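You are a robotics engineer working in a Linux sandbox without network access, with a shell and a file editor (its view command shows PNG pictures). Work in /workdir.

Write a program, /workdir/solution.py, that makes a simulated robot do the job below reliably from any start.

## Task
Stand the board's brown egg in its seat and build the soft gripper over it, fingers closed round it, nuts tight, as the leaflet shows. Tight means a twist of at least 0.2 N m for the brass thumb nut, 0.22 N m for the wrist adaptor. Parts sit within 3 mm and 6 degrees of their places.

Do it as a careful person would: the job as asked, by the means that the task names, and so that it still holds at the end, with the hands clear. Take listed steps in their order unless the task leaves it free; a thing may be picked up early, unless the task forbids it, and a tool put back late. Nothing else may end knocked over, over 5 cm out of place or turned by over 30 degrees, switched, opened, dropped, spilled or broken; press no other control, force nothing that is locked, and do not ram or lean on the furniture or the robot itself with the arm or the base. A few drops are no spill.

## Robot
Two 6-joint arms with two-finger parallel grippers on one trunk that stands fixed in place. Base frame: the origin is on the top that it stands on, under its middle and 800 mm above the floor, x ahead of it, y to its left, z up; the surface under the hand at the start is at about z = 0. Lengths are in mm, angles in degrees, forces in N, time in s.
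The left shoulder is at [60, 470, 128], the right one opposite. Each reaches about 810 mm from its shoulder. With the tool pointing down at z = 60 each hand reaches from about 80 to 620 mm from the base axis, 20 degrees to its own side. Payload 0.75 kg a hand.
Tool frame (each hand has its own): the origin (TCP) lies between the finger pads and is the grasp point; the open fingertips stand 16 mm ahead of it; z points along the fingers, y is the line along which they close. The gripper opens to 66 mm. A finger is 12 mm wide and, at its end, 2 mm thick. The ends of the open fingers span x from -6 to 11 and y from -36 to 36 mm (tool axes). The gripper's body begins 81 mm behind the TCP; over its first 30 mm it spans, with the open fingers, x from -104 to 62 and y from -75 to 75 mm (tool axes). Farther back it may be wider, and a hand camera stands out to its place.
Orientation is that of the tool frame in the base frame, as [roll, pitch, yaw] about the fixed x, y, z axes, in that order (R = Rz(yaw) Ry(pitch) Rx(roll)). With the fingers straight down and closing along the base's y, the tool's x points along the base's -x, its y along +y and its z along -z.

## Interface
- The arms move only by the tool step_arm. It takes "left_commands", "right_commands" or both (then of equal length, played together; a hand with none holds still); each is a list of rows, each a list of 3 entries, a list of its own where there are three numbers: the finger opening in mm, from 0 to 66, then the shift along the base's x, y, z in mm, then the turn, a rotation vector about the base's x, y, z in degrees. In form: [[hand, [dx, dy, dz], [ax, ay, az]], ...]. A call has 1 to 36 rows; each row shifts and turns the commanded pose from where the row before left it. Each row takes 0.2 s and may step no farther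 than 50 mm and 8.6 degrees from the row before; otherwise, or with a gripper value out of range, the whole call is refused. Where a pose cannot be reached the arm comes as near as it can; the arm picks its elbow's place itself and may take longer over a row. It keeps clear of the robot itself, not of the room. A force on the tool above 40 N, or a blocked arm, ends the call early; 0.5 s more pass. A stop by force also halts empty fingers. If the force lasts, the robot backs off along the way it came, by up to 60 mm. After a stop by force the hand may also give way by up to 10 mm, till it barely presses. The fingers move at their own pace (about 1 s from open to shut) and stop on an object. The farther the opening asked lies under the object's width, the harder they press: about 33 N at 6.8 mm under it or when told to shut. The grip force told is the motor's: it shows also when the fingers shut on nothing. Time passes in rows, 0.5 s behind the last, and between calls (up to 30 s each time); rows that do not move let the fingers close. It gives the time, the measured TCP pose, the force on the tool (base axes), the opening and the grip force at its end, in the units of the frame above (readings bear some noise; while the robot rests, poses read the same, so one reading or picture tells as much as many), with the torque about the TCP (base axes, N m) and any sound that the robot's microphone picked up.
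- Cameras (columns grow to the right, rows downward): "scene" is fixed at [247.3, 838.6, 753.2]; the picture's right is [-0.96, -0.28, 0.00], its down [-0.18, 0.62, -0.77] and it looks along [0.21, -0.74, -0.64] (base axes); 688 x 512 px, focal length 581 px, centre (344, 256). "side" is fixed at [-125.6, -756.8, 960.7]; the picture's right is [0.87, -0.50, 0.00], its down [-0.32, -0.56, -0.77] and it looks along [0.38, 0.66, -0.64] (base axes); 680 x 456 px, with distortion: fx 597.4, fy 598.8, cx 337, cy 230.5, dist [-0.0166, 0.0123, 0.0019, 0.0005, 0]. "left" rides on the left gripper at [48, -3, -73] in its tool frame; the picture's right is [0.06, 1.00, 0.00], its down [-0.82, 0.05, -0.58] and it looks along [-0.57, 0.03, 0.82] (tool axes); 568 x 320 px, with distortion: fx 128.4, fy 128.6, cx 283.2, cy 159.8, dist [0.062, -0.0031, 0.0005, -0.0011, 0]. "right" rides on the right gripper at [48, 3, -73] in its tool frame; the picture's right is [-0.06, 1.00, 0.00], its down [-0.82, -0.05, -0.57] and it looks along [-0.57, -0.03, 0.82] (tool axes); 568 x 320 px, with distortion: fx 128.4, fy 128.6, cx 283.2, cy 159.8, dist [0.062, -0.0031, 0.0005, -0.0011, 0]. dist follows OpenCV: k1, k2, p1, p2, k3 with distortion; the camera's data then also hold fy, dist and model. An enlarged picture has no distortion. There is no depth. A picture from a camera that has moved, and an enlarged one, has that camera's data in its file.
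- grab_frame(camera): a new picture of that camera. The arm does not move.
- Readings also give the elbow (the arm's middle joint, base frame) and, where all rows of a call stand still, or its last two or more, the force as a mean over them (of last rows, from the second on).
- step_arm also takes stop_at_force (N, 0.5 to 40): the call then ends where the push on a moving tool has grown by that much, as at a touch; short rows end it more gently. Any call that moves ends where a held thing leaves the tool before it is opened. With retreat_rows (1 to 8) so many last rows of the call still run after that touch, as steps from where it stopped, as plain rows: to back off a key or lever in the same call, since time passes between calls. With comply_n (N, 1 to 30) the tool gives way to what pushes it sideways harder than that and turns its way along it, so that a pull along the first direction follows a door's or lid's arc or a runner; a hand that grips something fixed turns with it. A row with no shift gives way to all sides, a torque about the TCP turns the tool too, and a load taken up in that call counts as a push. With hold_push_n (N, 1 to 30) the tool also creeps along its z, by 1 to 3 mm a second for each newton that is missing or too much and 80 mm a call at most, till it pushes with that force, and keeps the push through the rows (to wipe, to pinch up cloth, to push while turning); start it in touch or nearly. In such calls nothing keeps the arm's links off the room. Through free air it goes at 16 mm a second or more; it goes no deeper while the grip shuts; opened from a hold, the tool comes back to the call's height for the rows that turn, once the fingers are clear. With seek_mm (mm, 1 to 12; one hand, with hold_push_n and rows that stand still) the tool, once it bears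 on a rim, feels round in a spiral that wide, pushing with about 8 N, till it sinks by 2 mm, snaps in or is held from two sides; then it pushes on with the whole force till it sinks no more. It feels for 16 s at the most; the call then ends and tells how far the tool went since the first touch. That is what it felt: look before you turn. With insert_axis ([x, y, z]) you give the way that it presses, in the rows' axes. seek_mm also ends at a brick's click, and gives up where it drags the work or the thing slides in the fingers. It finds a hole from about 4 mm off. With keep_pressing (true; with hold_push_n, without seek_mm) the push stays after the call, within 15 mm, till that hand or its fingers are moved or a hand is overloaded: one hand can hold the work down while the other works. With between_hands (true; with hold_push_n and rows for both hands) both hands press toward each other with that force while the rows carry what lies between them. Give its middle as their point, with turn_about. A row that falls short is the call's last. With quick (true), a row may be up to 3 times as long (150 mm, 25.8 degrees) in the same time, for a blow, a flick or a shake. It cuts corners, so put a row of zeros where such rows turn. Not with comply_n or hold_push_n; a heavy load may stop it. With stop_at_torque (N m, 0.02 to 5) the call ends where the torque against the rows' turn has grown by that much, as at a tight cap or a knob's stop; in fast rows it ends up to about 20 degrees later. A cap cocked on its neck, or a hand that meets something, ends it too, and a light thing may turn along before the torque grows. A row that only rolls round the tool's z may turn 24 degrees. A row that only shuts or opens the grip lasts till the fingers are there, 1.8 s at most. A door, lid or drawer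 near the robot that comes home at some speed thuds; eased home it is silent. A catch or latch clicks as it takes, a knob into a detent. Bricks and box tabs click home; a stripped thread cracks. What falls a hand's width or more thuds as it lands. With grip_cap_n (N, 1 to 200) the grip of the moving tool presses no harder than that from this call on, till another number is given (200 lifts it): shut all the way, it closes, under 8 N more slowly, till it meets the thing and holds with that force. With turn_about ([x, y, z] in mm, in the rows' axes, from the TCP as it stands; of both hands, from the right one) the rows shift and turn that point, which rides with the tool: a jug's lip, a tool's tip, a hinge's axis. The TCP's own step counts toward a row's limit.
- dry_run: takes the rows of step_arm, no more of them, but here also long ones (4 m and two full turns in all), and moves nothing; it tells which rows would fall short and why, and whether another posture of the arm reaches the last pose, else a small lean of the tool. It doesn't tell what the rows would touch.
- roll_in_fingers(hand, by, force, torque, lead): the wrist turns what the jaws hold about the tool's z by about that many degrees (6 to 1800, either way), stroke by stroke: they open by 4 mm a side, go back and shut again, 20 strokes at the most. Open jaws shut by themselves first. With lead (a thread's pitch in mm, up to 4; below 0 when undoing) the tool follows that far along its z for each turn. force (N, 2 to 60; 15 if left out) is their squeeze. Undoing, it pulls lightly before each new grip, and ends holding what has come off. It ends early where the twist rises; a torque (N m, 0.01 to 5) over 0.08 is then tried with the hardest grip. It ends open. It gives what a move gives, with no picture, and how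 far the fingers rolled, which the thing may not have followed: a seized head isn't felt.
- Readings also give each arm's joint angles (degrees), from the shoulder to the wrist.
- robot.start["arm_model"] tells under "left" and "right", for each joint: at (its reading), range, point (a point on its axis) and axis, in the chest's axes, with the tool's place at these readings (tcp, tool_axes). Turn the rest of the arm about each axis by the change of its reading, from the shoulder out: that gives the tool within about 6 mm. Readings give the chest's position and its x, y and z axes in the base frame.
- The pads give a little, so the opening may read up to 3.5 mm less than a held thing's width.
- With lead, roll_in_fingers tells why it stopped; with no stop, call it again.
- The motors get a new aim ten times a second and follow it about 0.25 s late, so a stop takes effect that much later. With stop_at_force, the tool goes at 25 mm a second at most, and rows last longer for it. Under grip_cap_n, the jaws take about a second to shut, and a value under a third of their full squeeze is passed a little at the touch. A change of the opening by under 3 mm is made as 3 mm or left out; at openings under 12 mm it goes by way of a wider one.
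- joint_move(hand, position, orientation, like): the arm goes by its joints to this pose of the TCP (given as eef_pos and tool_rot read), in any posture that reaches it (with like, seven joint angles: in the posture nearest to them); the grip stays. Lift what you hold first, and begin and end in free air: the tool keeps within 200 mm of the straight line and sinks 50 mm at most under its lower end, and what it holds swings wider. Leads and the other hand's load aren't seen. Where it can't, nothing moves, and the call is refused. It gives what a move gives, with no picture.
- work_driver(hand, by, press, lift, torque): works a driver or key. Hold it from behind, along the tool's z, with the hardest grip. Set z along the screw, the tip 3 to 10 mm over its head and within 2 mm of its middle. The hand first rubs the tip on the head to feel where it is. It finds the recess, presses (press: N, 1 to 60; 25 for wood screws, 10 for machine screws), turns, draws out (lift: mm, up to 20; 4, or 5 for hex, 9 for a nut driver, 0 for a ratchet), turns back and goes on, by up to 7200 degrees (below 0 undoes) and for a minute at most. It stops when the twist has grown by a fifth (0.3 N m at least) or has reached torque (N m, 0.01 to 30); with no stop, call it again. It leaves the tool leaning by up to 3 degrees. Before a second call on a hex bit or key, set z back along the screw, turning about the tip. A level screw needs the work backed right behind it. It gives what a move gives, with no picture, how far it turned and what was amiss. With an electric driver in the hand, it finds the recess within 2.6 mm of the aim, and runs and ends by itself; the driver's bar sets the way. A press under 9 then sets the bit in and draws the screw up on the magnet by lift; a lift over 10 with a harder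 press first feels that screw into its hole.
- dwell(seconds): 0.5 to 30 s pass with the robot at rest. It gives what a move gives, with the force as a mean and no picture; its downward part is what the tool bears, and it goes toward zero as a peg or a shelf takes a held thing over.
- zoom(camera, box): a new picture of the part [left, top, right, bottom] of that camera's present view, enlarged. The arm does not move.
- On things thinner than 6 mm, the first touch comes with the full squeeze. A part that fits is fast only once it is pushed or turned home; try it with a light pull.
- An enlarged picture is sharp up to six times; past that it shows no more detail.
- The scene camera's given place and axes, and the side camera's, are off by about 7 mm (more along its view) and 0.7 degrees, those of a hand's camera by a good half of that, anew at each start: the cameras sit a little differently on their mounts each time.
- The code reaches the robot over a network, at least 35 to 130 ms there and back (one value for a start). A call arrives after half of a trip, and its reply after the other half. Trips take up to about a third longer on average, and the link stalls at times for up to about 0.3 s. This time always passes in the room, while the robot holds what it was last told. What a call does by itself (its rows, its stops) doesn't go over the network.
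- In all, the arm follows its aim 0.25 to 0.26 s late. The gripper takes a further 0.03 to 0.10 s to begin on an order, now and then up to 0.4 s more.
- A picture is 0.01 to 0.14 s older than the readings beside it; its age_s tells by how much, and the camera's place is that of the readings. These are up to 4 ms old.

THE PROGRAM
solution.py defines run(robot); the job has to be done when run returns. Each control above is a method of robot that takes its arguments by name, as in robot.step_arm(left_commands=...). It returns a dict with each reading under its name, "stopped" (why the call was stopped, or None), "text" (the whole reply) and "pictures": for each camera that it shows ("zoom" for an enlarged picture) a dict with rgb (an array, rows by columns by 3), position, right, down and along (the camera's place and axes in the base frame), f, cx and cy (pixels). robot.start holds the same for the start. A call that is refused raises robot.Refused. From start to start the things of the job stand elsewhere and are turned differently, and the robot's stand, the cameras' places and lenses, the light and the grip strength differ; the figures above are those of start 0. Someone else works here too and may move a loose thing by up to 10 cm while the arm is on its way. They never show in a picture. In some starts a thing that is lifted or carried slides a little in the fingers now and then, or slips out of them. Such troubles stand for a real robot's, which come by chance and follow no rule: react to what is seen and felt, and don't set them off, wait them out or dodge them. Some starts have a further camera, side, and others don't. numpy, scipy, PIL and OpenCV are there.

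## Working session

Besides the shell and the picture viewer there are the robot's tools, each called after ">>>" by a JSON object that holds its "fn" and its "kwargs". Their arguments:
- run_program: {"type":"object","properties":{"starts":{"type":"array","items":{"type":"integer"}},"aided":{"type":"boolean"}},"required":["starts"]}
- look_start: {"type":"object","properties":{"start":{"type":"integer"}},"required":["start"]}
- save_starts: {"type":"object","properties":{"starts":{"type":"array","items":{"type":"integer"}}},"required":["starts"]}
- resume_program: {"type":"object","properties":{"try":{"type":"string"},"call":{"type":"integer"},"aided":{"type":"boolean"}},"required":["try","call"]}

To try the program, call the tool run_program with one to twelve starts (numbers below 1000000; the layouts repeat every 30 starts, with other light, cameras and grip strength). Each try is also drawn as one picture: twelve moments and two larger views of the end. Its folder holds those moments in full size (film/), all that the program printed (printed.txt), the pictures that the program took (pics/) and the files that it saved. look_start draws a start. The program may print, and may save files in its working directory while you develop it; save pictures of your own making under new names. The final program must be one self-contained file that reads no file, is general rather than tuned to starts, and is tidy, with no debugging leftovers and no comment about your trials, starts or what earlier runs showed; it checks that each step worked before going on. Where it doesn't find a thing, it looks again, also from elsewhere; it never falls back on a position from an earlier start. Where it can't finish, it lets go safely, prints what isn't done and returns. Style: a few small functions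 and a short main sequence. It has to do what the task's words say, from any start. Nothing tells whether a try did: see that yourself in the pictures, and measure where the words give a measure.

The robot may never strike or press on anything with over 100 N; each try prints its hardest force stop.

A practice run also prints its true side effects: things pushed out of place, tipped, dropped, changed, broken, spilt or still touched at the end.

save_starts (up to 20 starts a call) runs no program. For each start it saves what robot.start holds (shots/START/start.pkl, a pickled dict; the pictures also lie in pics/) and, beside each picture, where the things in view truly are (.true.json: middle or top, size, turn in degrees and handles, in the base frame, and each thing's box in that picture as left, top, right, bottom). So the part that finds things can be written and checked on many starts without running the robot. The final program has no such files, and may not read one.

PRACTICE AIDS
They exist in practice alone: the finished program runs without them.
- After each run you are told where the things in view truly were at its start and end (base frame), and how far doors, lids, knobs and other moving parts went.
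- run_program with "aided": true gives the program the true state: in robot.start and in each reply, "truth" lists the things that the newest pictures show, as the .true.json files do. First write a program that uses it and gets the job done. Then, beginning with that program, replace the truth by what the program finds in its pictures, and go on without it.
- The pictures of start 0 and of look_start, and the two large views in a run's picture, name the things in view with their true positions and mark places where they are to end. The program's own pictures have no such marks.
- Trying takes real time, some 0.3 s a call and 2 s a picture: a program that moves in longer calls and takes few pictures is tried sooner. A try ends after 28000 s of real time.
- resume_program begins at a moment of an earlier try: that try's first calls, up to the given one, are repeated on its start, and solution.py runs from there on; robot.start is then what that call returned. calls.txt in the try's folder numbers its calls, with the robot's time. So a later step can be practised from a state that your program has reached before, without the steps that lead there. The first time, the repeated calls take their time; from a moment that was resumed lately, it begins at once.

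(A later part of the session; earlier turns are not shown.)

```bash
cd /workdir; cat src/c_vision*.py; cat dev/hooks.py; cat dev/r_job.py; cat dev/config.py; cat dev/sum.sh
```

```text
# ------------------------------------------------------------------------------------------------ vision

Marks = namedtuple('Marks', 'points normals weights pixels across gain')
Fit = namedtuple('Fit', 'pose step info score seen')

# Middle and spread of the logarithms of brightness, red over green and green over blue, next to the board's.
TINTS = {'blue': ((-.3, -.85, -.7), (2.5, .55, .55)), 'brass': ((-.4, .1, 1), (2, .4, .6)),
         'shell': ((.15, .2, .2), (1, .12, .18)), 'black': ((-1.4, -.18, -.18), (1.05, .14, .16)),
         'white': ((.85, -.16, -.11), (.6, .08, .1)), 'metal': ((.4, -.18, -.15), (.9, .1, .13))}


class View:
    """A picture, with the pose that its camera had and the shapes that stood about."""

    def __init__(self, picture):
        self.rgb, self.dist = picture['rgb'], picture.get('dist')
        self.focal = np.array([picture['f'], picture.get('fy', picture['f'])])
        self.centre = np.array([picture['cx'], picture['cy']]) - .5
        self.size = np.array(self.rgb.shape[1::-1])
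        self.image = cv2.GaussianBlur(np.sqrt(self.rgb.astype(np.float32) + 4) * 16, (0, 0), .8)
        u, _, vt = np.linalg.svd(np.array([picture[k] for k in ('right', 'down', 'along')]).T)
        self.told = frame(u @ vt, picture['position'])
        self.pose, self.blockers, self.maps = self.told, [], {}

    def project(self, points):
        """The pixels of points in the camera's frame."""
        flat = points[..., :2] / np.maximum(points[..., 2:], 1e-3)
        if self.dist is not None:
            k1, k2, p1, p2, k3 = self.dist
            r2, a, b = np.minimum((flat ** 2).sum(-1, keepdims=True), 9), flat[..., :1], flat[..., 1:]
            flat = flat * (1 + k1 * r2 + k2 * r2 ** 2 + k3 * r2 ** 3) + np.concatenate(
                [2 * p1 * a * b + p2 * (r2 + 2 * a * a), p1 * (r2 + 2 * b * b) + 2 * p2 * a * b], -1)
        return flat * self.focal + self.centre

    def pixel(self, points):
        return self.project(move(inv(self.pose), points))

    def ray(self, pixel):
        """The direction in which a pixel of an enlarged picture looks."""
        return self.pose[:3, :3] @ unit(np.r_[(pixel - self.centre) / self.focal, 1])

    def inside(self, pixels, margin=2):
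        return ((pixels > margin) & (pixels < self.size - 1 - margin)).all(-1)

    def marks(self, shape, T, owner=None, blocked=True):
        """Where the edges of a shape at pose T would show."""
        eye, local = self.pose[:3, 3], inv(self.pose) @ T
        points, normals, lengths = shape.outline(move(inv(T), eye))
        seen = move(local, points)
        keep = np.flatnonzero(self.inside(self.project(seen)) & (seen[:, 2] > 15))
        for other, body, place in self.blockers:
            if blocked and other is not owner:
                probes = move(inv(place) @ T, points[keep] + .4 * normals[keep])
                origin = move(inv(place), eye)
                keep = keep[~body.hides(probes + .6 * unit(origin - probes), origin)]
        seen, outward = seen[keep], normals[keep] @ local[:3, :3].T
        pixels = self.project(seen)
        tangent = (self.project(seen + .05 * np.cross(outward, unit(seen))) - pixels) / .05
        across = unit(tangent[:, ::-1] * (1, -1))
        gain = ((self.project(seen + .05 * outward) - pixels) / .05 * across).sum(1)
        weights = np.minimum(lengths[keep] * norm(tangent, axis=1), 4) / 4
        return Marks(points[keep], normals[keep], weights, pixels, across * np.sign(gain)[:, None], abs(gain))

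    def shows(self, points, owner=None):
        """Which of the points are in the picture, and not hidden."""
        seen = self.inside(self.pixel(points)) & (move(inv(self.pose), points)[:, 2] > 15)
        for other, body, place in self.blockers:
            if other is not owner:
                seen[seen] = ~body.hides(move(inv(place), points[seen]), move(inv(place), self.pose[:3, 3]))
        return seen

    def peaks(self, marks, reach):
        """Offsets and strengths of the four best picture edges across each mark."""
        steps = np.arange(-reach - 1, reach + 1.01, .5)
        grid = marks.pixels[:, None] + steps[:, None] * marks.across[:, None]
        sideways = marks.across[:, None, ::-1] * (-1.5, 1.5)
        profile = sum(cv2.remap(self.image, (grid + k * sideways).astype(np.float32), None, cv2.INTER_LINEAR,
                                borderMode=cv2.BORDER_REPLICATE) for k in (-1, 0, 1)) / 3
        slope = norm(profile[:, 2:] - profile[:, :-2], axis=2)
        a, b, c = slope[:, :-2], slope[:, 1:-1], slope[:, 2:]
        peak = (b > a) & (b >= c)
        offsets = steps[2:-2] + peak * .25 * (a - c) / np.minimum(a - 2 * b + c, -1e-6)
        strengths = peak * (b * b / (b * b + 49)) ** 1.5
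        best = np.argsort(-strengths / (1 + (steps[2:-2] / reach) ** 2), axis=1)[:, :4]
        return np.take_along_axis(offsets, best, 1), np.take_along_axis(strengths, best, 1)

    def edge_maps(self, shrink):
        """The strength of the edges in eight directions, in a shrunken copy of the picture."""
        if shrink not in self.maps:
            image = cv2.resize(self.image, None, fx=1 / shrink, fy=1 / shrink, interpolation=cv2.INTER_AREA)
            gx, gy = (cv2.Sobel(image, -1, *d, scale=1 / 8) for d in ((1, 0), (0, 1)))
            xx, yy, xy = (gx * gx).sum(2), (gy * gy).sum(2), (gx * gy).sum(2)
            maps = []
            for a in np.arange(8, dtype=np.float32) * np.pi / 8:
                power = xx * np.cos(a) ** 2 + yy * np.sin(a) ** 2 + xy * np.sin(2 * a)
                edge = cv2.GaussianBlur((power / (xx + yy + 1e-6)) ** 3 * power / (power + 25), (0, 0), .8)
                maps.append(edge - .7 * cv2.blur(edge, (11, 11)))
            self.maps[shrink] = np.array(maps)
        return self.maps[shrink]

    def support(self, pixels, across, shrink):
        """The edge strength at these pixels, across these directions."""
        maps = self.edge_maps(shrink)
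        u, v = np.moveaxis(((pixels + .5) / shrink).astype(int), -1, 0)
        way = np.round(np.arctan2(across[..., 1], across[..., 0]) / np.pi * 8).astype(int) % 8
        return maps[way, v.clip(0, maps.shape[1] - 1), u.clip(0, maps.shape[2] - 1)] * self.inside(pixels)

    def tint(self, name):
        """How well each pixel has this tint."""
        if name not in self.maps:
            logs = np.log((cv2.blur(self.rgb, (3, 3)) + 6.) / (self.camera.board_colour() + 6), dtype=np.float32)
            features = np.dstack([logs.mean(2), logs[..., :2] - logs[..., 1:]])
            middle, width = np.float32(TINTS[name])
            self.maps[name] = np.exp(-np.square(np.square((features - middle) / width)).sum(2))
        return self.maps[name]

    def paint(self, shape, T):
        """A picture that numbers the tints which a shape at pose T would show."""
        labels = np.full(self.rgb.shape[:2], 255, np.uint8)
        for k in np.argsort(-norm(move(T, shape.balls[:, :3]) - self.pose[:3, 3], axis=1)):
            corners = move(inv(self.pose) @ T, shape.corners[k])
            if shape.tints[k] and corners[:, 2].min() > 5:
                outline = cv2.convexHull(self.project(corners).round().astype(np.int32))
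                cv2.fillConvexPoly(labels, outline, list(TINTS).index(shape.tints[k]))
        return labels

    def likeness(self, shape, T):
        """The share of a shape's picture that has the tints it should have."""
        labels = self.paint(shape, T)
        shares = [self.tint(name)[labels == k] for k, name in enumerate(TINTS) if name in shape.tints]
        return sum(share.sum() for share in shares) / (sum(map(len, shares)) + 1)

    def patches(self, name, centres, radius):
        """How much more of a tint there is on balls of this radius than round them, known things aside."""
        alike = [k for k, other in enumerate(TINTS) if other == name or {name, other} == {'white', 'metal'}]
        known = np.any([np.isin(self.paint(shape, T), alike) for _, shape, T in self.blockers], 0)
        table = cv2.integral(self.tint(name) * (1 - cv2.dilate(known.astype(np.uint8), np.ones((5, 5)))))
        seen, sums = move(inv(self.pose), centres), []
        for size in (.7, 1.1, 1.9):
            half = size * radius * self.focal / np.maximum(seen[:, 2:], 30)
            (u0, v0), (u1, v1) = [(self.project(seen) + 1 + k * half).astype(int).clip(0, self.size).T for k in (-1, 1)]
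            sums.append((table[v1, u1] - table[v0, u1] - table[v1, u0] + table[v0, u0], (u1 - u0) * (v1 - v0)))
        inner, outer = sums[0], np.subtract(sums[2], sums[1])
        return inner[0] / np.maximum(inner[1], 1) - .4 * outer[0] / np.maximum(outer[1], 1)

    def slide(self, marks, reach):
        """The shift of up to reach pixels that lays the marks on the picture's edges, and how well."""
        shrink = int(np.clip(np.ceil(reach / 12), 1, 4))
        steps = np.arange(-(reach // shrink), reach // shrink + 1) * shrink
        shifts = np.stack(np.meshgrid(steps, steps), -1).reshape(-1, 2)
        few = slice(None, None, len(marks.weights) // 200 + 1)
        weights = marks.weights[few]
        scores = self.support(marks.pixels[few] + shifts[:, None], marks.across[few], shrink) @ weights
        scores *= (1 - .15 * (shifts ** 2).sum(1) / reach ** 2) / weights.sum()
        return shifts[scores.argmax()], scores.max()


def attraction(offsets, strengths, expected, sigma):
    """How far the nearby edges draw each mark, and how sure it is that there is one."""
    weights = strengths * np.exp(-.5 * ((offsets - expected[:, None]) / sigma) ** 2)
    total = weights.sum(1)
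    return (weights * offsets).sum(1) / np.maximum(total, 1e-9) - expected, total / (total + .12)


def sensitivity(marks):
    """Pixels that each mark moves across its edge for a twist of the shape."""
    return np.c_[marks.normals, np.radians(np.cross(marks.points, marks.normals))] * marks.gain[:, None]


def refine(shape, start, doubt, views, owner=None, widths=(4, 2, 1), guess=None, slack=0.01):
    """Fits a shape to the edges in the views. Its pose is start, with the covariance doubt.

    Each view may also be off by a shift of about slack (mm), and may show the shape a little too fat or too big.
    """
    size = 6 + 4 * len(views)
    x, prior = np.zeros(size), np.zeros((size, size))
    x[:6], prior[:6, :6] = 0 if guess is None else guess, np.linalg.inv(doubt + 1e-8 * np.eye(6))
    prior[6:, 6:] = np.linalg.inv(spread(*[(slack, slack, .12, .25 / shape.radius)] * len(views)))
    for width in widths:
        rows = []
        for i, view in enumerate(views):
            marks = view.marks(shape, start @ untwist(x[:6]), owner)
            if len(marks.weights) > 5:
                slope, own = np.zeros((len(marks.weights), size)), slice(6 + 4 * i, 10 + 4 * i)
                outward = ((marks.pixels - marks.pixels.mean(0)) * marks.across).sum(1)
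                slope[:, :6] = sensitivity(marks)
                slope[:, own] = np.c_[marks.across * marks.gain[:, None], marks.gain + 2, outward]
                marks = marks._replace(pixels=marks.pixels + marks.across * (slope[:, own] @ x[own])[:, None])
                rows.append((slope, marks.weights, *view.peaks(marks, int(2.5 * width + 1))))
        if not rows:
            return Fit(start, np.zeros(6), np.zeros((6, 6)), 0, 0)
        slope, weights, offsets, strengths = map(np.concatenate, zip(*rows))
        step = np.zeros(size)
        for k in range(8):
            sigma = width * (1 - .05 * k)
            pull, sure = attraction(offsets, strengths, slope @ step, sigma)
            weighted = slope.T * weights * sure / max(sigma, 1) ** 2
            info = weighted @ slope + prior
            step += np.linalg.solve(info, weighted @ pull - prior @ (x + step)) * (1.5 if 0 < k < 6 else 1)
        x += step
    sure = attraction(offsets, strengths, slope @ step, 1)[1]
    info = info[:6, :6] - info[:6, 6:] @ np.linalg.solve(info[6:, 6:], info[6:, :6]) - prior[:6, :6]
    return Fit(start @ untwist(x[:6]), x[:6], info, weights @ sure / weights.sum(), weights.sum())


def track(shape, start, doubt, view, owner=None):
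    """Fits a shape in one view, searching as widely as the doubt about its pose calls for."""
    marks = view.marks(shape, start, owner)
    if len(marks.weights) < 6:
        return Fit(start, np.zeros(6), np.zeros((6, 6)), 0, 0)
    slope = sensitivity(marks)
    blur = np.sqrt(np.average(((slope @ doubt) * slope).sum(1), weights=marks.weights))
    widths = [w for w in (4, 2.5) if w < 1.5 * blur] + [1.6, 1]
    draws = np.random.default_rng(0).multivariate_normal(np.zeros(6), doubt, 12 * (blur > 4), 'ignore')
    guesses = []
    for guess in np.r_[np.zeros((1, 6)), draws, -draws][:25 * (blur > 2)]:
        marks = view.marks(shape, start @ untwist(guess), owner)
        if len(marks.weights) > 5:
            slope = sensitivity(marks)
            shift, score = view.slide(marks, int(min(3.5 * blur, 60)))
            gain = doubt @ (slope.T * marks.weights)
            guesses.append((score, guess + np.linalg.solve(gain @ slope + np.eye(6), gain @ marks.across @ shift)))
    guesses = [None] + [guess for _, guess in sorted(guesses, key=lambda g: -g[0])[:3]]
    fits = [refine(shape, start, doubt, [view], owner, widths, guess) for guess in guesses]
    return max(fits, key=lambda fit: fit.score - .003 * surprise(fit, doubt))


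def identify(shape, poses, centre, views, owner=None):
    """Tries a shape in all these poses about a point. Gives the weight of the evidence, and the best fit."""
    guesses = []
    for T in pose(at=centre) @ poses:
        info, pull, total = .02 * np.eye(3), np.zeros(3), 0
        for view in views:
            marks, axes = view.marks(shape, T, owner, blocked=False), view.pose[:3, :2]
            if len(marks.weights) > 5:
                scale = view.focal[0] / norm(view.pose[:3, 3] - centre)
                shift, score = view.slide(marks, int(min(5 + shape.radius / 6, 19) * scale) + 1)
                info, pull = info + axes @ axes.T, pull + axes @ shift / scale
                total += score * marks.weights.sum() ** .5
        guesses.append((total, pose(at=np.linalg.solve(info, pull)) @ T))
    found = []
    for _, T in sorted(guesses, key=lambda guess: -guess[0])[:6]:
        widths = [w for w in (8, 6, 4) if w < (1.2 + shape.radius / 12) * scale_of(views, centre)] + [2.5, 1.5, 1]
        fit = refine(shape, T, loose(shape.middle, 4, 15), views, owner, widths, slack=1.5)
        likeness = np.mean([view.likeness(shape, fit.pose) for view in views])
        found.append(((fit.score + .5 * likeness - .7) * fit.seen ** .5, fit, likeness))
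    return max(found, key=lambda item: item[0])


def scale_of(views, point):
    """The pixels to a millimetre at a point."""
    return np.mean([view.focal[0] / norm(view.pose[:3, 3] - point) for view in views])


def surprise(fit, doubt):
    return fit.step @ np.linalg.solve(doubt + 1e-6 * np.eye(6), fit.step)


# ---- development aids
import pickle, os, time as _time
< truncated lines 261-320 >
... in line for w in ('crack', 'thud', 'click', 'heard', 'sound')): log('   SOUND', s.n, line[:150])
            return r
        return call
_send = Arm.send
def _spied_send(s, path, *a, **k):
    q0 = s.q.copy(); r = _send(s, path, *a, **k); goal = np.reshape(path, (-1, 6))[-1]
    if r or abs(goal - s.q).max() > 4.5 or _G.get('VERBOSE', 0) > 2:
        log('   send', s.robot.n, s.name, len(np.reshape(path, (-1, 6))), 'rows from', q0, 'to', goal, 'miss', s.q - goal, 'F', s.force, r, s.robot.last['text'][:400].replace('\n', ' | ') if abs(goal - s.q).max() > 5 else '')
    return r
Arm.send = _spied_send
def shot(view, things, tag=''):
    im = overlay(view, [(t.shape, t.world(), t) for t in things], colour=[(255,0,255)] * (len(things) - 1) + [(0,255,0)])
    n = _G['_ROBOT'].n
    os.makedirs('o', exist_ok=True); cv2.imwrite('o/%04d_%s.jpg' % (n, tag), im[..., ::-1])
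_observe = Cell.observe
_FITS = []
def _spied_observe(s, thing, view, least=.5, pushes=(0,)):
    d = np.sqrt(np.diag(s.belief.doubt(thing, view.camera)).clip(0)); del _FITS[:]
    r = _observe(s, thing, view, least, pushes)
    if _G.get('_ROBOT') is not None:
        name = thing.kind.name if hasattr(thing, 'kind') else 'stand' if thing is s.stand else 'board' if thing is s.board else 'station' if thing is s.station else 'jaws'
        minor = name in ('station', 'jaws'); loosepart = hasattr(thing, 'kind') and not thing.placed
        if (_FITS or loosepart) and (_G.get('VERBOSE', 0) > minor or not r and not minor):
            log('   see', s.robot.n, view.camera.name, name, r, ' / '.join('score %.2f seen %d sur %.0f' % (f.score, f.seen, surprise(f, D)) for f, D in _FITS), 'step', _FITS and _FITS[-1][0].step, 'doubt', d)
        if _FITS and not minor and (name not in ('stand', 'board') and loosepart or r is False or len(_FITS) > 1 and r) or _G.get('VERBOSE', 0) > 1 and name == 'station':
            shot(view, [t for t in s.things() if t is not thing and name != 'station' and _G.get('VERBOSE')] + [thing], name + ('' if r else '_NO' if r is False else '_hid'))
    return r
Cell.observe = _spied_observe
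_track = track
def track(shape, start, doubt, *a, **k):
    _FITS.append((_track(shape, start, doubt, *a, **k), doubt)); return _FITS[-1][0]
_endwise = endwise
def endwise(part, views):
    r = _endwise(part, views)
    if np.isfinite(r) and _G.get('_ROBOT') is not None: log('    endwise', part.kind.name, len(views), '%.1f' % r)
    return r
_identify = identify
def identify(shape, poses, centre, views, *a):
    r = _identify(shape, poses, centre, views, *a)
    if _G.get('_CONFIRMING'):
        log('    identify', [k.name for k in KINDS.values() if k.shape is shape], len(poses), 'evidence %.1f score %.2f like %.2f' % (r[0], r[1].score, r[2]), 'at', move(inv(CELL.board.world()) @ r[1].pose, shape.middle), 'tilt %.0f' % angle(r[1].pose[:3, 2], Z))
        _CONFIRMING[:] = [views, _CONFIRMING[1] + [(r, shape)]]
    return r
_confirm = confirm
def confirm(cell, part):
    _G['_CONFIRMING'] = [[], []]
    try: return _confirm(cell, part)
    finally:
        views, found = _G.pop('_CONFIRMING')
        if found:
            (_, f, _), shape = max(found, key=lambda x: x[0][0]); os.makedirs('o', exist_ok=True)
            for i, v in enumerate(views):
                cv2.imwrite('o/%04d_confirm%d_%s.jpg' % (cell.robot.n, i, part.kind.name), overlay(v, [(shape, part.world() if part.sure else f.pose, part)])[..., ::-1])
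            save((cell, (part, views)), 'cf_%d.pkl' % cell.robot.n)
def _wrap(name, show=None):
    f = _G[name]
    def g(*a, **k):
        r = _G['_ROBOT']; n, t = r.n, _time.process_time()
        part = [x.kind.name for x in a if isinstance(x, Part)]
        try: out = f(*a, **k)
        except Setback as e:
            log(name, *part, 'calls %d-%d' % (n, r.n), 'SETBACK', e)
            if isinstance(a[0], Cell) and not os.path.exists('ck_%d.pkl' % r.n): save((a[0], None), 'ck_%d.pkl' % r.n)
            raise
        log(name, *part, 'calls %d-%d t %.0f cpu %.1f' % (n, r.n, r.time, _time.process_time() - t), show(out, *a) if show else '')
        return out
    _G[name] = g
def _where(c, p): return '%s tilt %.0f' % (move(inv(c.board.world()), p.centre()), angle(p.world()[:3, 2], Z))
def spy_on():
    _wrap('confirm', lambda o, c, p: _where(c, p))
    _wrap('easiest', lambda o, c, p, w: '%s %s %s theta %.0f tilt %.0f rest %s' % (o[3].kind.name, _where(c, o[3]), o[0].name, angle(o[1][:3, 2], -Z), angle((o[3].world() @ o[1])[:3, 2], -Z), None if o[2] is w else twist(o[2].way[-1])))
    for n in ('put_down', 'insert', 'slide', 'nestle', 'screw', 'inspect', 'unload', 'recover', 'draw_out'): _wrap(n)
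    _wrap('pick', lambda o, c, p, a, g: 'back %d width %.1f off %s' % (o, a.width, twist(p.local @ g)))
    _wrap('bring'); _wrap('release')
    _wrap('look_round', lambda o, c, *a: '; '.join(p.kind.name + ' ' + _where(c, p) for p in c.parts[3:] if not p.placed))
def checkpoint(c, extra=None):
    save((c, extra), 'ck_%d.pkl' % c.robot.n); log('CHECKPOINT', c.robot.n, 't %.0f wall %.0f cpu %.0f' % (c.robot.time, _time.time() - _T0, _time.process_time()), {k: [round(x) for x in v] for k, v in WALL.items()})
def start(robot):
    """A fresh cell, or the one named in dev/resume.txt."""
    path = open('/workdir/dev/resume.txt').read().split()
    robot = _G['_ROBOT'] = Spy(robot); spy_on()
    if 'pictures' in robot.start and robot.start.get('time', 1) == 0:
        c = _G['CELL'] = Cell(robot); begin(c); checkpoint(c); return c, None
    robot.n = int(path[1]); c, extra = load('/workdir/runs/%s/ck_%s.pkl' % tuple(path))
    c.begun = True; _G['CELL'] = c
    for p in c.parts:
        if not isinstance(p.shape, Squashed): p.shape = p.kind.shape
    return c, extra
def state(arm, goal=None, tag=''):
    e = twist(inv(goal) @ arm.world() @ arm.load.local) if goal is not None else twist(arm.world())
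    log('   ', tag, arm.robot.n, 'err', e, 'F', arm.force, 'T', arm.torque.round(2).tolist(), 'w %.1f' % arm.width, arm.robot.last.get('stopped'))
def first(c, name): return [p for p in c.parts if p.kind.name == name and not p.placed]

_snap = Cell.snap
def _spied_snap(s, camera, centre=None, radius=None):
    v = _snap(s, camera, centre, radius)
    if _G.get('RECORD') is not None:
        RECORD.append(dict(n=s.robot.n, camera=camera.name, view=v, q=[a.q.copy() for a in s.arms], width=[a.width for a in s.arms], whole=centre is None))
    return v
Cell.snap = _spied_snap

_press = Arm.push
def _spied_press(s, axis, force, *a, **k):
    before, t = s.world(), s.robot.time
    r = _press(s, axis, force, *a, **k); seek = k; L = s.robot.last
    log('    press', s.robot.n, force, seek, 'went', (s.world() - before)[:3, 3], 'err', twist(inv(_G['GOAL']) @ s.load.world()) if s.load and 'GOAL' in _G else '', 'F', s.force, 'mean', L.get(s.name + '_mean force'), 'w %.1f t %.1f' % (s.width, s.robot.time - t), (r or '')[17:110])
    return r
Arm.push = _spied_press
_align = align
def align(cell, arm, site, *a, **k):
    n = cell.robot.n; _align(cell, arm, site, *a, **k); _G['GOAL'] = site.world()[-1]
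    log('    align %d-%d' % (n, cell.robot.n), arm.error(arm.load.local, site.world()[-2]), 'doubt', np.sqrt(np.diag(cell.belief.doubt(arm.load, site.base)).clip(0)))
_watch, _fit = watch, fit
def watch(cell, arm, site, camera=None):
    r = _watch(cell, arm, site, camera)
    if arm.load.kind.name == 'finger': log('    watch', cell.robot.n, camera and camera.name, r, arm.error(arm.load.local, site.world()[-1]), 'F', arm.force, 'stand', twist(cell.stand.local))
    return r
_holds, _inspect = Site.holds, inspect
def _spied_holds(s, part):
    r = _holds(s, part)
    if norm(s.gap(part)) < 25 and _G.get('_ROBOT') is not None: log('    holds', _G['_ROBOT'].n, r, 'short %.1f' % s.shortfall(part), 'misfit %.1f mm %.1f deg' % s.misfit(part))
    return r
Site.holds = _spied_holds
def inspect(cell, part, site):
    try: return _inspect(cell, part, site)
    finally: log('    misfit %.1f mm %.1f deg' % site.misfit(part), twist(inv(site.matching(part).world()[-1]) @ part.world()), 'doubt', np.sqrt(np.diag(cell.belief.doubt(part, part.parent)).clip(0)), 'stand', twist(cell.stand.local)[[0, 1, 5]], 'board', twist(cell.board.local)[[0, 1, 5]])
def fit(cell, name, base, way, *a, **k):
    count = _G.setdefault('COUNT', {}); count[name] = count.get(name, 0) + 1
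    done = [p for p in cell.parts if p.placed and p.kind.name == name]
    if name in _G.get('SKIP', ()): return
    if len(done) >= count[name]:
        return min(done, key=lambda p: norm((inv(base.world()) @ p.world())[:2, 3] - way[-1][:2, 3]))
    log('FIT', name, count[name]); r = _fit(cell, name, base, way, *a, **k); checkpoint(cell); return r
def report(c, part, base, goal):
    e = twist(inv(base.world() @ goal) @ part.world())
    log('  REPORT', part.kind.name, e[:3], 'tilt %.1f' % angle((base.world() @ goal)[:3, 2], part.world()[:3, 2]), 'turn', e[3:], 'doubt', np.sqrt(np.diag(c.belief.doubt(part, base)).clip(0)))
def view_from(c, folder, k):
    import json, glob
    f = glob.glob('/workdir/runs/%s/pics/%03d_*.png' % (folder, k))[0]
    p = json.load(open(f[:-3] + 'json')); p['rgb'] = cv2.imread(f)[..., ::-1].copy(); v = View(p)
    best = None
    for arm in c.arms:
        q = joint_angles(arm.shoulder, arm.side, v.told @ inv(arm.camera.mounts[0]))
        if arm.name in p.get('camera', p.get('of', 'left')): arm.q = q; return c.stamp(v, arm.camera)

_enter = enter
def enter(arm, site, *a, **k):
    start, axis = site.world()[-2], site.axis()
    c0 = arm.correct; trail = []
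    def spy(*a, **k):
        r = c0(*a, **k); e = twist(inv(start) @ arm.load.world()); trail.append('%.1f,%.1f,%.1f|%.0f' % (*e[:3], arm.bearing(axis))); return r
    arm.correct = spy
    try: r = _enter(arm, site, *a, **k)
    finally: del arm.correct
    log('    enter', r, '  '.join(trail)); return r

_wind, _tighten, _best = wind, tighten, best_stroke
_TRAIL = []
def _tq(arm, S):
    e = (inv(S) @ arm.world() @ pose(at=PINCH))[:3, 3]
    return '[%.1f,%.1f,%.1f F%.0f,%.0f,%.0f T%.2f/%.2f w%.1f]' % (*e, *arm.force, -arm.torque @ arm.reading[:3, 2], arm.torque[2], arm.width)
def wind(arm, held, axis, *a, **k):
    c = _G['CELL']; S = c.board.world() @ _G['HOME'] if 'HOME' in _G else axis
    t0 = _tq(arm, axis); r = _wind(arm, held, axis, *a, **k); e = inv(axis) @ arm.world() @ held
    log('    wind', arm.robot.n, 't %.0f' % arm.robot.time, t0, '->', _tq(arm, axis), 'tilt %.1f' % angle(e[:3, 2], Z), 'stand', twist(c.stand.local)[[0, 1, 5]], 'h %.1f' % (inv(c.stand.world()) @ axis)[2, 3], (r or '')[17:70]); return r
def tighten(arm, axis, *a, **k):
    s0 = arm.follow; trail = []
    def spy(*a, **k):
        r = s0(*a, **k); trail.append(_tq(arm, axis)); return r
    arm.follow = spy
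    try: r = _tighten(arm, axis, *a, **k)
    finally: del arm.follow
    log('    tighten', arm.robot.n, r, ' '.join(trail)); return r
def best_stroke(cell, arm, part):
    r = _best(cell, arm, part); log('    stroke', arm.name, 'worth %.1f lean %.0f angle %.0f' % (r[0], angle(r[1][0, :3, 2], -Z) if len(r[1]) else 0, STEP * (len(r[1]) - 1))); return r
def last_view(c, folder, arm):
    """The enlarged picture that was taken nearest to where the arm stands."""
    import json, glob
    at = (arm.reading @ arm.camera.mounts[0])[:3, 3]
    f = min(glob.glob('/workdir/runs/%s/pics/*zoom.json' % folder), key=lambda f: norm(json.load(open(f))['position'] - at))
    p = json.load(open(f)); p['rgb'] = cv2.imread(f[:-4] + 'png')[..., ::-1].copy()
    return c.stamp(View(p), arm.camera)

_JOB = {'egg seat': 'seat', 'test egg': 'egg', 'gripper palm': 'palm', 'seal ring': 'ring', 'air manifold': 'manifold', 'brass thumb nut': 'nut', 'wrist adaptor': 'adaptor', 'inlet coupling': 'coupling', 'bellows finger': 'finger', 'trial stand': 'stand'}
def log_truth(cell, tag='', only=None):
    things = cell.robot.__dict__.get('truth')
    if not things: return
    if isinstance(things, dict): things = things.get('things', [])
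    things = [t for t in things if t.get('name') in _JOB]; o = cell.stand.world()[:3, 3] * (1, 1, 0)
    for t in things:
        if t['name'] == 'trial stand': o = (np.array(t['centre']) - move(about(Z, t['yaw']), 16 * X)) * (1, 1, 0)
    log('    TRUTH', tag, '; '.join('%s %s y%d t%d' % (_JOB[t['name']], (np.array(t['centre']) - o * (t['name'] != 'trial stand')).round().astype(int).tolist(), t['yaw'], t.get('tilt', 0)) for t in things if norm((np.array(t['centre']) - o)[:2]) < 110 or _JOB[t['name']] == only))
_inspect2, _confirm2, _pinch = inspect, confirm, pinch
def inspect(cell, part, site):
    try: return _inspect2(cell, part, site)
    finally: log_truth(cell, 'inspect')
_lead, _bearing = Arm.lead, Arm.bearing
def _spied_lead(s, held, goals, *a, **k):
    seen = []
    s.bearing = lambda axis: seen.append(_bearing(s, axis)) or seen[-1]
    try: return _lead(s, held, goals, *a, **k)
    finally:
        del s.bearing
        if max(seen, default=0) > 5: log('    lead', s.robot.n, s.name, 'bearing', np.array(seen), 'F', s.force, 'q', s.q)
Arm.lead = _spied_lead
def pinch(part, arm, grip, *a):
    n = arm.robot.n
    try: return _pinch(part, arm, grip, *a)
    finally:
        if not a: log('    pinch %d-%d' % (n, arm.robot.n), arm.error(inv(grip), part.world()), 'w %.1f' % arm.width, 'q', arm.q)
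VERBOSE = 1; TRIES = 3; SKIP = (); LIMIT = 9999
START = int(''.join(ch for ch in os.getcwd().split('/')[-1].replace('mock', 'start').split('start')[-1].split('_')[0] if ch.isdigit()) or 0)
exec(open('/workdir/dev/config.py').read())
class TimeUp(BaseException): pass
_print = print
def print(*a):
    import traceback
    log('PRINT', _G['_ROBOT'].n, *a)
    if sys.exc_info()[0] not in (None, Setback): log('CRASH', traceback.format_exc())
    elif sys.exc_info()[0]: log('    at', ' > '.join(f.name for f in traceback.extract_tb(sys.exc_info()[2]) if f.name not in ('g', 'spy') and f.name[0] != '_')); log_truth(CELL, 'setback')
_fit2 = fit
def fit(cell, name, base, *a, **k):
    if base is None: return
    try: return _fit2(cell, name, base, *a, **k)
    except Setback as e:
        log('FAILED', e)
        if name == 'palm': raise
_play = Arm.play
def _limited(s, *a, **k):
    if s.robot.time > _G.setdefault('T0', s.robot.time) + LIMIT: raise TimeUp
    r = _play(s, *a, **k)
    if r and 'seek_mm' not in k and 'stop_at_torque' not in k: log('   STOP', s.robot.n, r[:200])
    return r
Arm.play = _limited
def run(robot):
    try:
        c, _ = start(robot); build(c)
    except TimeUp: log('TIME UP')
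    except Setback as e: log('ENDED', e)
    except Exception:
        import traceback; log('CRASH', traceback.format_exc())
    checkpoint(CELL)
LIMIT = 3600
TIGHT = {92: .7, 95: .7, 98: .9}.get(START, .48)
for d in /workdir/runs/$1*; do echo "== $(basename $d)"; grep -E "^(FIT|PRINT|FAILED|ENDED|TIME|CRASH|   STOP)" $d/log.txt | sed 's/Once more: //; s/^FIT //; s/^PRINT/!/' | cut -c1-110 | tr '\n' ';'; echo; grep CHECKPOINT $d/log.txt | tail -1; done
```

```bash
cd /workdir; sh dev/sum.sh 047; cat src/b_shapes*.py | sed -n 95,244p
```

```text
== 047_start100
seat 1;egg 1;palm 1;nut 1;! 375 the fingers missed the nut.;! 389 the nut is not where it was seen.;! 485 the fingers missed the nut.;FAILED the nut is not fitted;nut 2;! 648 the nut does not go home.;! 855 the nut does not go home.;! 1080 the nut does not go home.;FAILED the nut is not fitted;nut 3;! 1294 the nut does not go home.;! 1407 the left hand met something.;! 1435 the left hand met something.;FAILED the nut is not fitted;finger 1;   STOP 1514 stopped in row 29 (right hand): the force on the tool passed its limit at 40 N (the readings are ;! 1514 the right arm met something.;! 1523 the finger has slipped.;! 1576 the finger has slipped.;FAILED the right hand met something;finger 2;! 1603 the finger is not where it was seen.;! 1621 the right hand met something.;! 1674 the left hand met something.;FAILED the left hand met something;finger 3;   STOP 1685 stopped in row 3 (left hand): the force on the tool passed its limit at 40 N (the readings are fr;! 1685 the left arm met something.;   STOP 1694 stopped in row 4 (left hand): the force on the tool passed its limit at 40 N (the readings are fr;! 1694 the left hand met something.;! 1728 the finger is not where it was seen.;FAILED the finger is not fitted;manifold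 1;   STOP 1736 stopped in row 2 (left hand): the force on the tool passed its limit at 50 N (the readings are fr;! 1736 the left arm met something.;! 1757 the manifold is not where it was seen.;   STOP 1783 stopped in row 3 (left hand): the force on the tool passed its limit at 44 N (the readings are fr;! 1783 the left arm met something.;FAILED the manifold is not fitted;adaptor 1;   STOP 1789 stopped in row 3 (left hand): the arm was blocked (hand on something outside); the commanded pose;! 1789 the left arm met something.;! 1812 the adaptor is not where it was seen.;! 2027 the adaptor does not go home.;   STOP 2041 stopped in row 3 (right hand): the force on the tool passed its limit at 44 N (the readings are f;FAILED the right arm met something;
CHECKPOINT 2041 t 2788 wall 6106 cpu 1064 {'step_arm': [1393, 3313, 2774], 'grab_frame': [237, 317, 0], 'zoom': [411, 801, 0]}
== 047_start101
seat 1;egg 1;palm 1;nut 1;nut 2;nut 3;finger 1;finger 2;! 1192 the fingers missed the finger.;! 1217 the fingers missed the finger.;! 1269 the right hand met something.;CRASH Traceback (most recent call last):;
CHECKPOINT 1284 t 1576 wall 3038 cpu 199 {'step_arm': [944, 2179, 1561], 'grab_frame': [99, 85, 0], 'zoom': [241, 231, 0]}
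== 047_start103
seat 1;egg 1;palm 1;nut 1;! 285 the nut is not where it was.;! 295 the nut is not where it was seen.;nut 2;nut 3;finger 1;finger 2;finger 3;ring 1;ring 2;ring 3;! 1230 there is no room round the ring.;manifold 1;adaptor 1;coupling 1;! 1510 there is no room round the coupling.;! 1520 no hand gets at the coupling.;! 1524 no hand gets at the coupling.;FAILED the coupling is not fitted;
CHECKPOINT 1528 t 1823 wall 3595 cpu 261 {'step_arm': [1032, 2523, 1809], 'grab_frame': [156, 128, 0], 'zoom': [340, 326, 0]}
== 047_start112
seat 1;egg 1;palm 1;nut 1;nut 2;nut 3;finger 1;finger 2;finger 3;ring 1;ring 2;! 1408 the ring is not where it was seen.;ring 3;! 1535 the ring is not where it was.;! 1589 the left hand met something.;! 1725 the ring does not sit right.;FAILED the ring is not fitted;manifold 1;! 1854 the manifold does not go home.;! 1996 the manifold does not go home.;! 2190 the manifold does not go home.;FAILED the manifold is not fitted;adaptor 1;coupling 1;! 2399 the coupling is not where it was seen.;! 2420 the coupling is not where it was seen.;! 2474 no coupling is to be seen.;FAILED the coupling is not fitted;
CHECKPOINT 2478 t 2858 wall 5616 cpu 369 {'step_arm': [1731, 4141, 2844], 'grab_frame': [208, 162, 0], 'zoom': [539, 542, 0]}
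== 047_start115
seat 1;egg 1;palm 1;nut 1;nut 2;nut 3;finger 1;finger 2;finger 3;ring 1;ring 2;ring 3;manifold 1;! 1519 the manifold does not sit right.;! 1565 the manifold does not sit right.;! 1617 the manifold does not sit right.;FAILED the manifold is not fitted;adaptor 1;! 1627 the adaptor is not where it was seen.;coupling 1;
CHECKPOINT 1903 t 2447 wall 4683 cpu 321 {'step_arm': [1309, 3388, 2431], 'grab_frame': [179, 146, 0], 'zoom': [415, 422, 0]}
== 047_start119
seat 1;egg 1;! 138 the left hand met something.;palm 1;nut 1;nut 2;nut 3;finger 1;finger 2;! 1062 the finger does not sit right.;finger 3;ring 1;ring 2;ring 3;manifold 1;! 1519 the manifold does not sit right.;! 1568 the manifold does not sit right.;! 1618 the manifold does not sit right.;FAILED the manifold is not fitted;adaptor 1;coupling 1;! 1845 the coupling does not sit right.;! 1896 the coupling does not sit right.;
CHECKPOINT 1937 t 2422 wall 4533 cpu 290 {'step_arm': [1339, 3258, 2407], 'grab_frame': [188, 153, 0], 'zoom': [410, 411, 0]}
== 047_start90
seat 1;! 221 the seat does not come into a useful grip.;egg 1;palm 1;nut 1;nut 2;nut 3;finger 1;! 1080 the right hand met something.;! 1088 the right hand met something.;! 1097 the right hand met something.;FAILED the right hand met something;finger 2;   STOP 1108 stopped in row 5 (right hand): the force on the tool passed its limit at 40 N (the readings are f;! 1108 the right arm met something.;! 1117 the right hand met something.;! 1126 the right hand met something.;FAILED the right hand met something;finger 3;! 1139 the finger is not where it was.;! 1150 the finger is not where it was seen.;! 1164 the finger is not where it was.;FAILED the finger is not fitted;manifold 1;adaptor 1;! 1244 the adaptor is not where it was seen.;! 1304 the adaptor is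 not where it was seen.;! 1322 the adaptor is not where it was seen.;FAILED the adaptor is not fitted;
CHECKPOINT 1326 t 1920 wall 3692 cpu 365 {'step_arm': [907, 2417, 1906], 'grab_frame': [156, 174, 0], 'zoom': [263, 290, 0]}
== 047_start92
seat 1;egg 1;palm 1;nut 1;nut 2;   STOP 1403 stopped in row 1 (left hand): the held thing left the tool; the commanded pose is now the measure;! 1409 the fingers missed the nut.;! 1523 the left hand met something.;! 1557 the left hand met something.;FAILED the left hand met something;nut 3;! 1573 the left hand met something.;! 1582 the left hand met something.;! 1591 the left hand met something.;   STOP 1597 stopped in row 1 (left hand): the force on the tool passed its limit at 40 N (the readings are fr;FAILED the left hand met something;finger 1;   STOP 1600 stopped in row 5 (left hand): the held thing left the tool; the commanded pose is now the measure;! 1600 the left arm met something.;! 1721 the finger does not sit right.;finger 2;! 1929 the right hand met something.;CRASH Traceback (most recent call last):;
CHECKPOINT 1945 t 2101 wall 4554 cpu 319 {'step_arm': [1564, 3347, 2086], 'grab_frame': [93, 87, 0], 'zoom': [288, 360, 0]}
== 047_start95
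seat 1;egg 1;palm 1;nut 1;nut 2;nut 3;finger 1;finger 2;finger 3;! 2164 the finger does not go into its slot.;CRASH Traceback (most recent call last):;
CHECKPOINT 2180 t 2409 wall 4763 cpu 283 {'step_arm': [1735, 3537, 2394], 'grab_frame': [84, 75, 0], 'zoom': [361, 426, 0]}
== 047_start97
seat 1;egg 1;palm 1;nut 1;! 292 the nut is not where it was.;nut 2;! 523 the nut is not where it was seen.;nut 3;finger 1;finger 2;finger 3;ring 1;! 1544 the ring has slipped.;ring 2;! 1761 the ring does not sit right.;! 1771 the ring is not where it was seen.;! 1849 the ring has slipped.;FAILED the ring is not fitted;ring 3;manifold 1;! 2030 the manifold does not sit right.;! 2087 the manifold does not sit right.;! 2130 the manifold does not sit right.;FAILED the manifold is not fitted;adaptor 1;! 2331 the adaptor does not sit right.;! 2385 the adaptor does not sit right.;! 2429 the adaptor does not sit right.;FAILED the adaptor is not fitted;
CHECKPOINT 2433 t 2705 wall 5383 cpu 353 {'step_arm': [1723, 3910, 2690], 'grab_frame': [211, 162, 0], 'zoom': [499, 477, 0]}
== 047_start98
seat 1;! 183 the seat does not go home.;! 287 the seat does not sit right.;egg 1;palm 1;nut 1;! 993 the fingers missed the nut.;! 1913 the nut does not get tight.;! 3153 the nut does not get tight.;FAILED the nut is not fitted;nut 2;! 3188 the left hand met something.;! 3197 the left hand met something.;   STOP 3205 stopped in row 12 (left hand): the held thing left the tool; the commanded pose is now the measur;! 3205 the left hand met something.;FAILED the nut is not fitted;nut 3;TIME UP;
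CHECKPOINT 3483 t 3600 wall 8570 cpu 288 {'step_arm': [3055, 7457, 3585], 'grab_frame': [109, 115, 0], 'zoom': [319, 303, 0]}
== 047_start99
seat 1;egg 1;palm 1;nut 1;nut 2;nut 3;! 762 the left hand met something.;finger 1;finger 2;finger 3;ring 1;ring 2;ring 3;manifold 1;adaptor 1;coupling 1;! 1752 the coupling is not where it was seen.;
CHECKPOINT 1838 t 2291 wall 4400 cpu 291 {'step_arm': [1308, 3226, 2276], 'grab_frame': [144, 107, 0], 'zoom': [386, 360, 0]}
        planes = self.planes[solid]
        a = np.einsum('nkj,nj->nk', planes[..., :3], points[i].astype(np.float32)) + planes[..., 3]
        b = (self.planes[..., :3] @ eye + self.planes[..., 3])[solid]
        t = a / np.where(abs(a - b) < 1e-9, -1e-9, a - b)
        hit = np.where(a > b, t, 0).max(1, initial=0) < np.where(a > b, 1, t).min(1, initial=1)
        return np.bincount(i[hit], minlength=len(points)) > 0

    def outline(self, eye):
        """Points on the edges and contours that the eye sees, with outward normals and seen lengths."""
        points, tangents, outward = np.split(self.edges[:, :9], 3, 1)
        across = np.cross(tangents, unit(points - eye))
        across *= np.where((across * outward).sum(1) < 0, -1, 1)[:, None]
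        found = [(points, unit(across), self.edges[:, 9] * norm(across, axis=1), outward)]
        x, y, radius, z, nr, nz, length = self.rounds.T
        cos = (nr * radius + nz * (z - eye[2])) / np.maximum(nr * np.hypot(eye[0] - x, eye[1] - y), 1e-9)
        seen = abs(cos) < .995
        for side in (1, -1):
            a = np.arctan2(eye[1] - y, eye[0] - x) + side * np.arccos(np.clip(cos, -1, 1))
            c, s = np.cos(a), np.sin(a)
            points, normals = np.c_[x + radius * c, y + radius * s, z], np.c_[nr * c, nr * s, nz]
            lengths = length * norm(np.cross(np.c_[-nz * c, -nz * s, nr], unit(points - eye)), axis=1)
            found.append((points[seen], normals[seen], lengths[seen], normals[seen]))
        points, normals, lengths, outward = map(np.concatenate, zip(*found))
        seen = ~self.hides(points + .25 * outward, eye)
        return points[seen], normals[seen], lengths[seen]


class Squashed(Shape):
    """A soft shape, pressed to a share of its width across a direction."""

    def __init__(self, shape, across, share):
        vars(self).update(vars(shape))
        self.press = np.eye(3) - (1 - share) * np.outer(across, across)

    def outline(self, eye):
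        undo = np.linalg.inv(self.press)
        points, normals, lengths = super().outline(undo @ eye)
        return points @ self.press, unit(normals @ undo), lengths


class Ovoid(Shape):
    """One smooth body of revolution. Its contour tells how it is turned about the line of sight, but no other turn."""

    def vagueness(self, eye):
        return loose(pose(at=self.middle) @ swing(Z, eye - self.middle), .1, (40, 40, .5))

    def outline(self, eye):
        normals = move(swing(Z, eye - self.middle) @ about(Z, np.arange(0, 360, 2.5)), X)
        for _ in range(3):
            radius, z = (np.interp(normals[:, 2], self.rounds[:, 5], self.rounds[:, k]) for k in (2, 3))
            points = np.c_[radius[:, None] * unit(normals[:, :2]), z]
            normals = unit(np.cross(np.cross(eye - points, normals), eye - points))
        return points, normals, norm(points - np.roll(points, 1, 0), axis=1)


POSTS = thrice([(70, 0)])
RACK_SLOTS = [(100, y) for y in (-256, -200, -144)]
SPARE_EGG = (-61, 358)
BOARD_EDGE, FOAM_EDGE, EGG_REST = rect(-115, 144.5, -300, 300), rect(-122, 298, -307, 404), (-80.3, 258)


def add_board(shape):
    """The board with its rack, egg rest and mat. The origin lies on the board, under the middle of the stand."""
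    shape.plate(BOARD_EDGE, -8, 0).plate(FOAM_EDGE, -23, -8).plate(rect(120, 126, -285, -115), 0, 122, 'metal')
    shape.circle(23, 14, (1, 1), EGG_REST).hole(19, 14, 1, EGG_REST)
    for a in range(0, 360, 60):
        shape.block(np.r_[arc(23, a, a + 60), arc(21, a, a + 60, step=60)] + EGG_REST, 0, 14, 'metal')
    ends = [-285] + [y + side for _, y in RACK_SLOTS for side in (-11.25, 11.25)] + [-115]
    for a, b in zip(ends[::2], ends[1::2]):
        shape.plate(rect(74, 120, a, b), 116, 122, 'metal')
    return shape


def add_stand(shape):
    foot = np.vstack([arc(18, 0, 345, post, 15) for post in POSTS] + [arc(56, 0, 345, step=15)])
    shape.plate(foot[ConvexHull(foot).vertices], 0, 12, 'metal').pin(4.8, 12, 22, 'metal')
    for post in POSTS:
        shape.rod(8, 12, 152, 'metal', post).pin(4, 152, 174, 'metal', post)
    return shape


def egg_shape():
    a = np.linspace(.01, np.pi - .01, 120)
    up = -np.cos(a)
    profile = np.c_[21.5 * np.sin(a) * (1 - .09 * up - .02 * up * up), 28.5 * (1 + up)]
    return Ovoid(9).lathe(profile, 'shell', rims=()).done()


def palm_shape():
    shape, tine = Shape(1.5), np.array([(32, -16), (56, -16), (56, -10.5), (52, -6.5), (28.8, -6.5)])
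    fork = turned(np.vstack([tine, tine[::-1] * (1, -1)]), 60)
    shape.rim(thrice(np.vstack([arc(12, -90, 90, (70, 0), 20), arc(35.8, 19.6, 33.4), fork,
                                arc(35.8, 86.6, 100.4)])), 0, 8).block(arc(28.8), 0, 8, 'white')
    for a, post in zip((0, 120, 240), POSTS):
        shape.block(turned([*arc(12, -90, 90, (70, 0), 45), (0, 12), (0, -12)], a), 0, 8, 'white')
        shape.hole(4.6, 8, 1, post)
        for side in (1, -1):
            shape.block(turned(np.r_[tine[1:4], [(15, -6.5), (15, -16)]] * (1, side), a + 60), 0, 8, 'white')
    return shape.rod(9, 8, 32, 'white').pin(4, 32, 58).done(6)


def manifold_shape():
    shape = Shape(1.5).block(arc(22), 0, 12, 'white').hole(4.8, 12, 1)
    shape.rim(thrice(np.vstack([arc(11, -90, 90, (40, 0), 20), arc(22, 30, 90, step=15)])), 0, 12)
    for a in (0, 120, 240):
        shape.block(turned([*arc(11, -90, 90, (40, 0), 45), (0, 11), (0, -11)], a), 0, 12, 'white')
        shape.hole(5.1, 12, 1, turned((40, 0), a))
    return shape.done()


def finger_shape():
    """The head, barb and flange of a bellows finger. The bellows hang below and curl toward -x."""
    shape = Shape().plate(rect(-10.7, 10.7, -13.5, 13.5), 0, 16, 'white').pin(4, 16, 35, 'brass', taper=(1.5, 3))
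    shape.plate(rect(-10.3, 10.3, -9.7, 9.7), -17, -9.5, 'white').block(rect(-10, 10, -6, 6), -9.5, 0)
    spine = [(0, -17), (0, -40), (-2, -63), (-6, -86), (-12, -107)]
    for ends in zip(spine, spine[1:]):
        shape.solid([(x + dx, y, z) for x, z in ends for dx in (-9, 10) for y in (-10, 10)], 'white')
    return shape.done(8)


@lru_cache(64)
def jaws_shape(opening):
    """The two fingers of a hand in the tool frame, with the parts of the hand that its camera sees."""
    shape = Shape()
    for side in (1, -1):
        def place(*points):
            return (np.array(points, float) + (0, opening / 2, 0)) * (1, side, 1)
        near, far, heel, back, root = place((9.03, -.1, 15.25), (-.81, -.1, 15.25), (9.03, 1.6, 15.25),
                                            (21.01, 27.74, -44), (-26.32, 7.11, -55))
        shape.line(near, far, (0, -side, 1)).line(near, heel, (1, 0, 1))
        shape.line(heel, back, (1, side, .5)).line(far, root, (-1, -side, 0))
        shape.solid([near, far, heel, far + heel - near, back, root, *place((22, 5.5, -44), (-26, 23, -55))],
                    'black')
        shape.solid(place(*[(x, y, z) for x, z in arc(10.8, 0, 345, (17.83, -51.81), 15) for y in (6, 45)]))
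        shape.solid(place(*[(x, y, z) for x in (-26, 20) for y in (7, 45) for z in (-50, -80)]))
    return shape.block(rect(-60, 25, -90, 90), -90, -70).done()


BOARD, STAND = add_board(Shape(3)).done(), add_stand(Shape(2)).done()
STATION = add_stand(add_board(Shape(4))).done()
EGG, PALM, MANIFOLD, FINGER = egg_shape(), palm_shape(), manifold_shape(), finger_shape()
SEAT = Shape().rod(17.9, 0, 27.9, 'black').hole(16.5, 27.9, 1).hole(5.2, 0, -1).done()
SEAT_FOOT = Shape().block(arc(17.9), 0, 27.9).hole(5.2, 0, -1).done()
NUT = Shape(.7).rod(7.95, .2, 5.3, 'brass').rod(12.7, 5.3, 14.8, 'brass').hole(4.45, 14.8, 1).hole(4.45, .2, -1).done()
RING = Shape(.5).rod(8, .3, 9.7, 'blue').hole(4.35, 9.7, 1).hole(4.35, .3, -1).done()
ADAPTOR = Shape().rod(21, .3, 17.5, 'metal').rod(20.2, 17.5, 29.8, 'metal', rims=(-1,)).rod(6.85, 29.8, 32.7, 'brass')
ADAPTOR = ADAPTOR.pin(3.45, 32.7, 44.7, 'brass', taper=(1, 2)).hole(4.4, .3, -1).done(16)
COUPLING = Shape(.6).rod(7.4, .3, 13.7, 'metal').rod(7.9, 13.7, 25.6, 'blue').hole(4.65, .3, -1).done(18)
```

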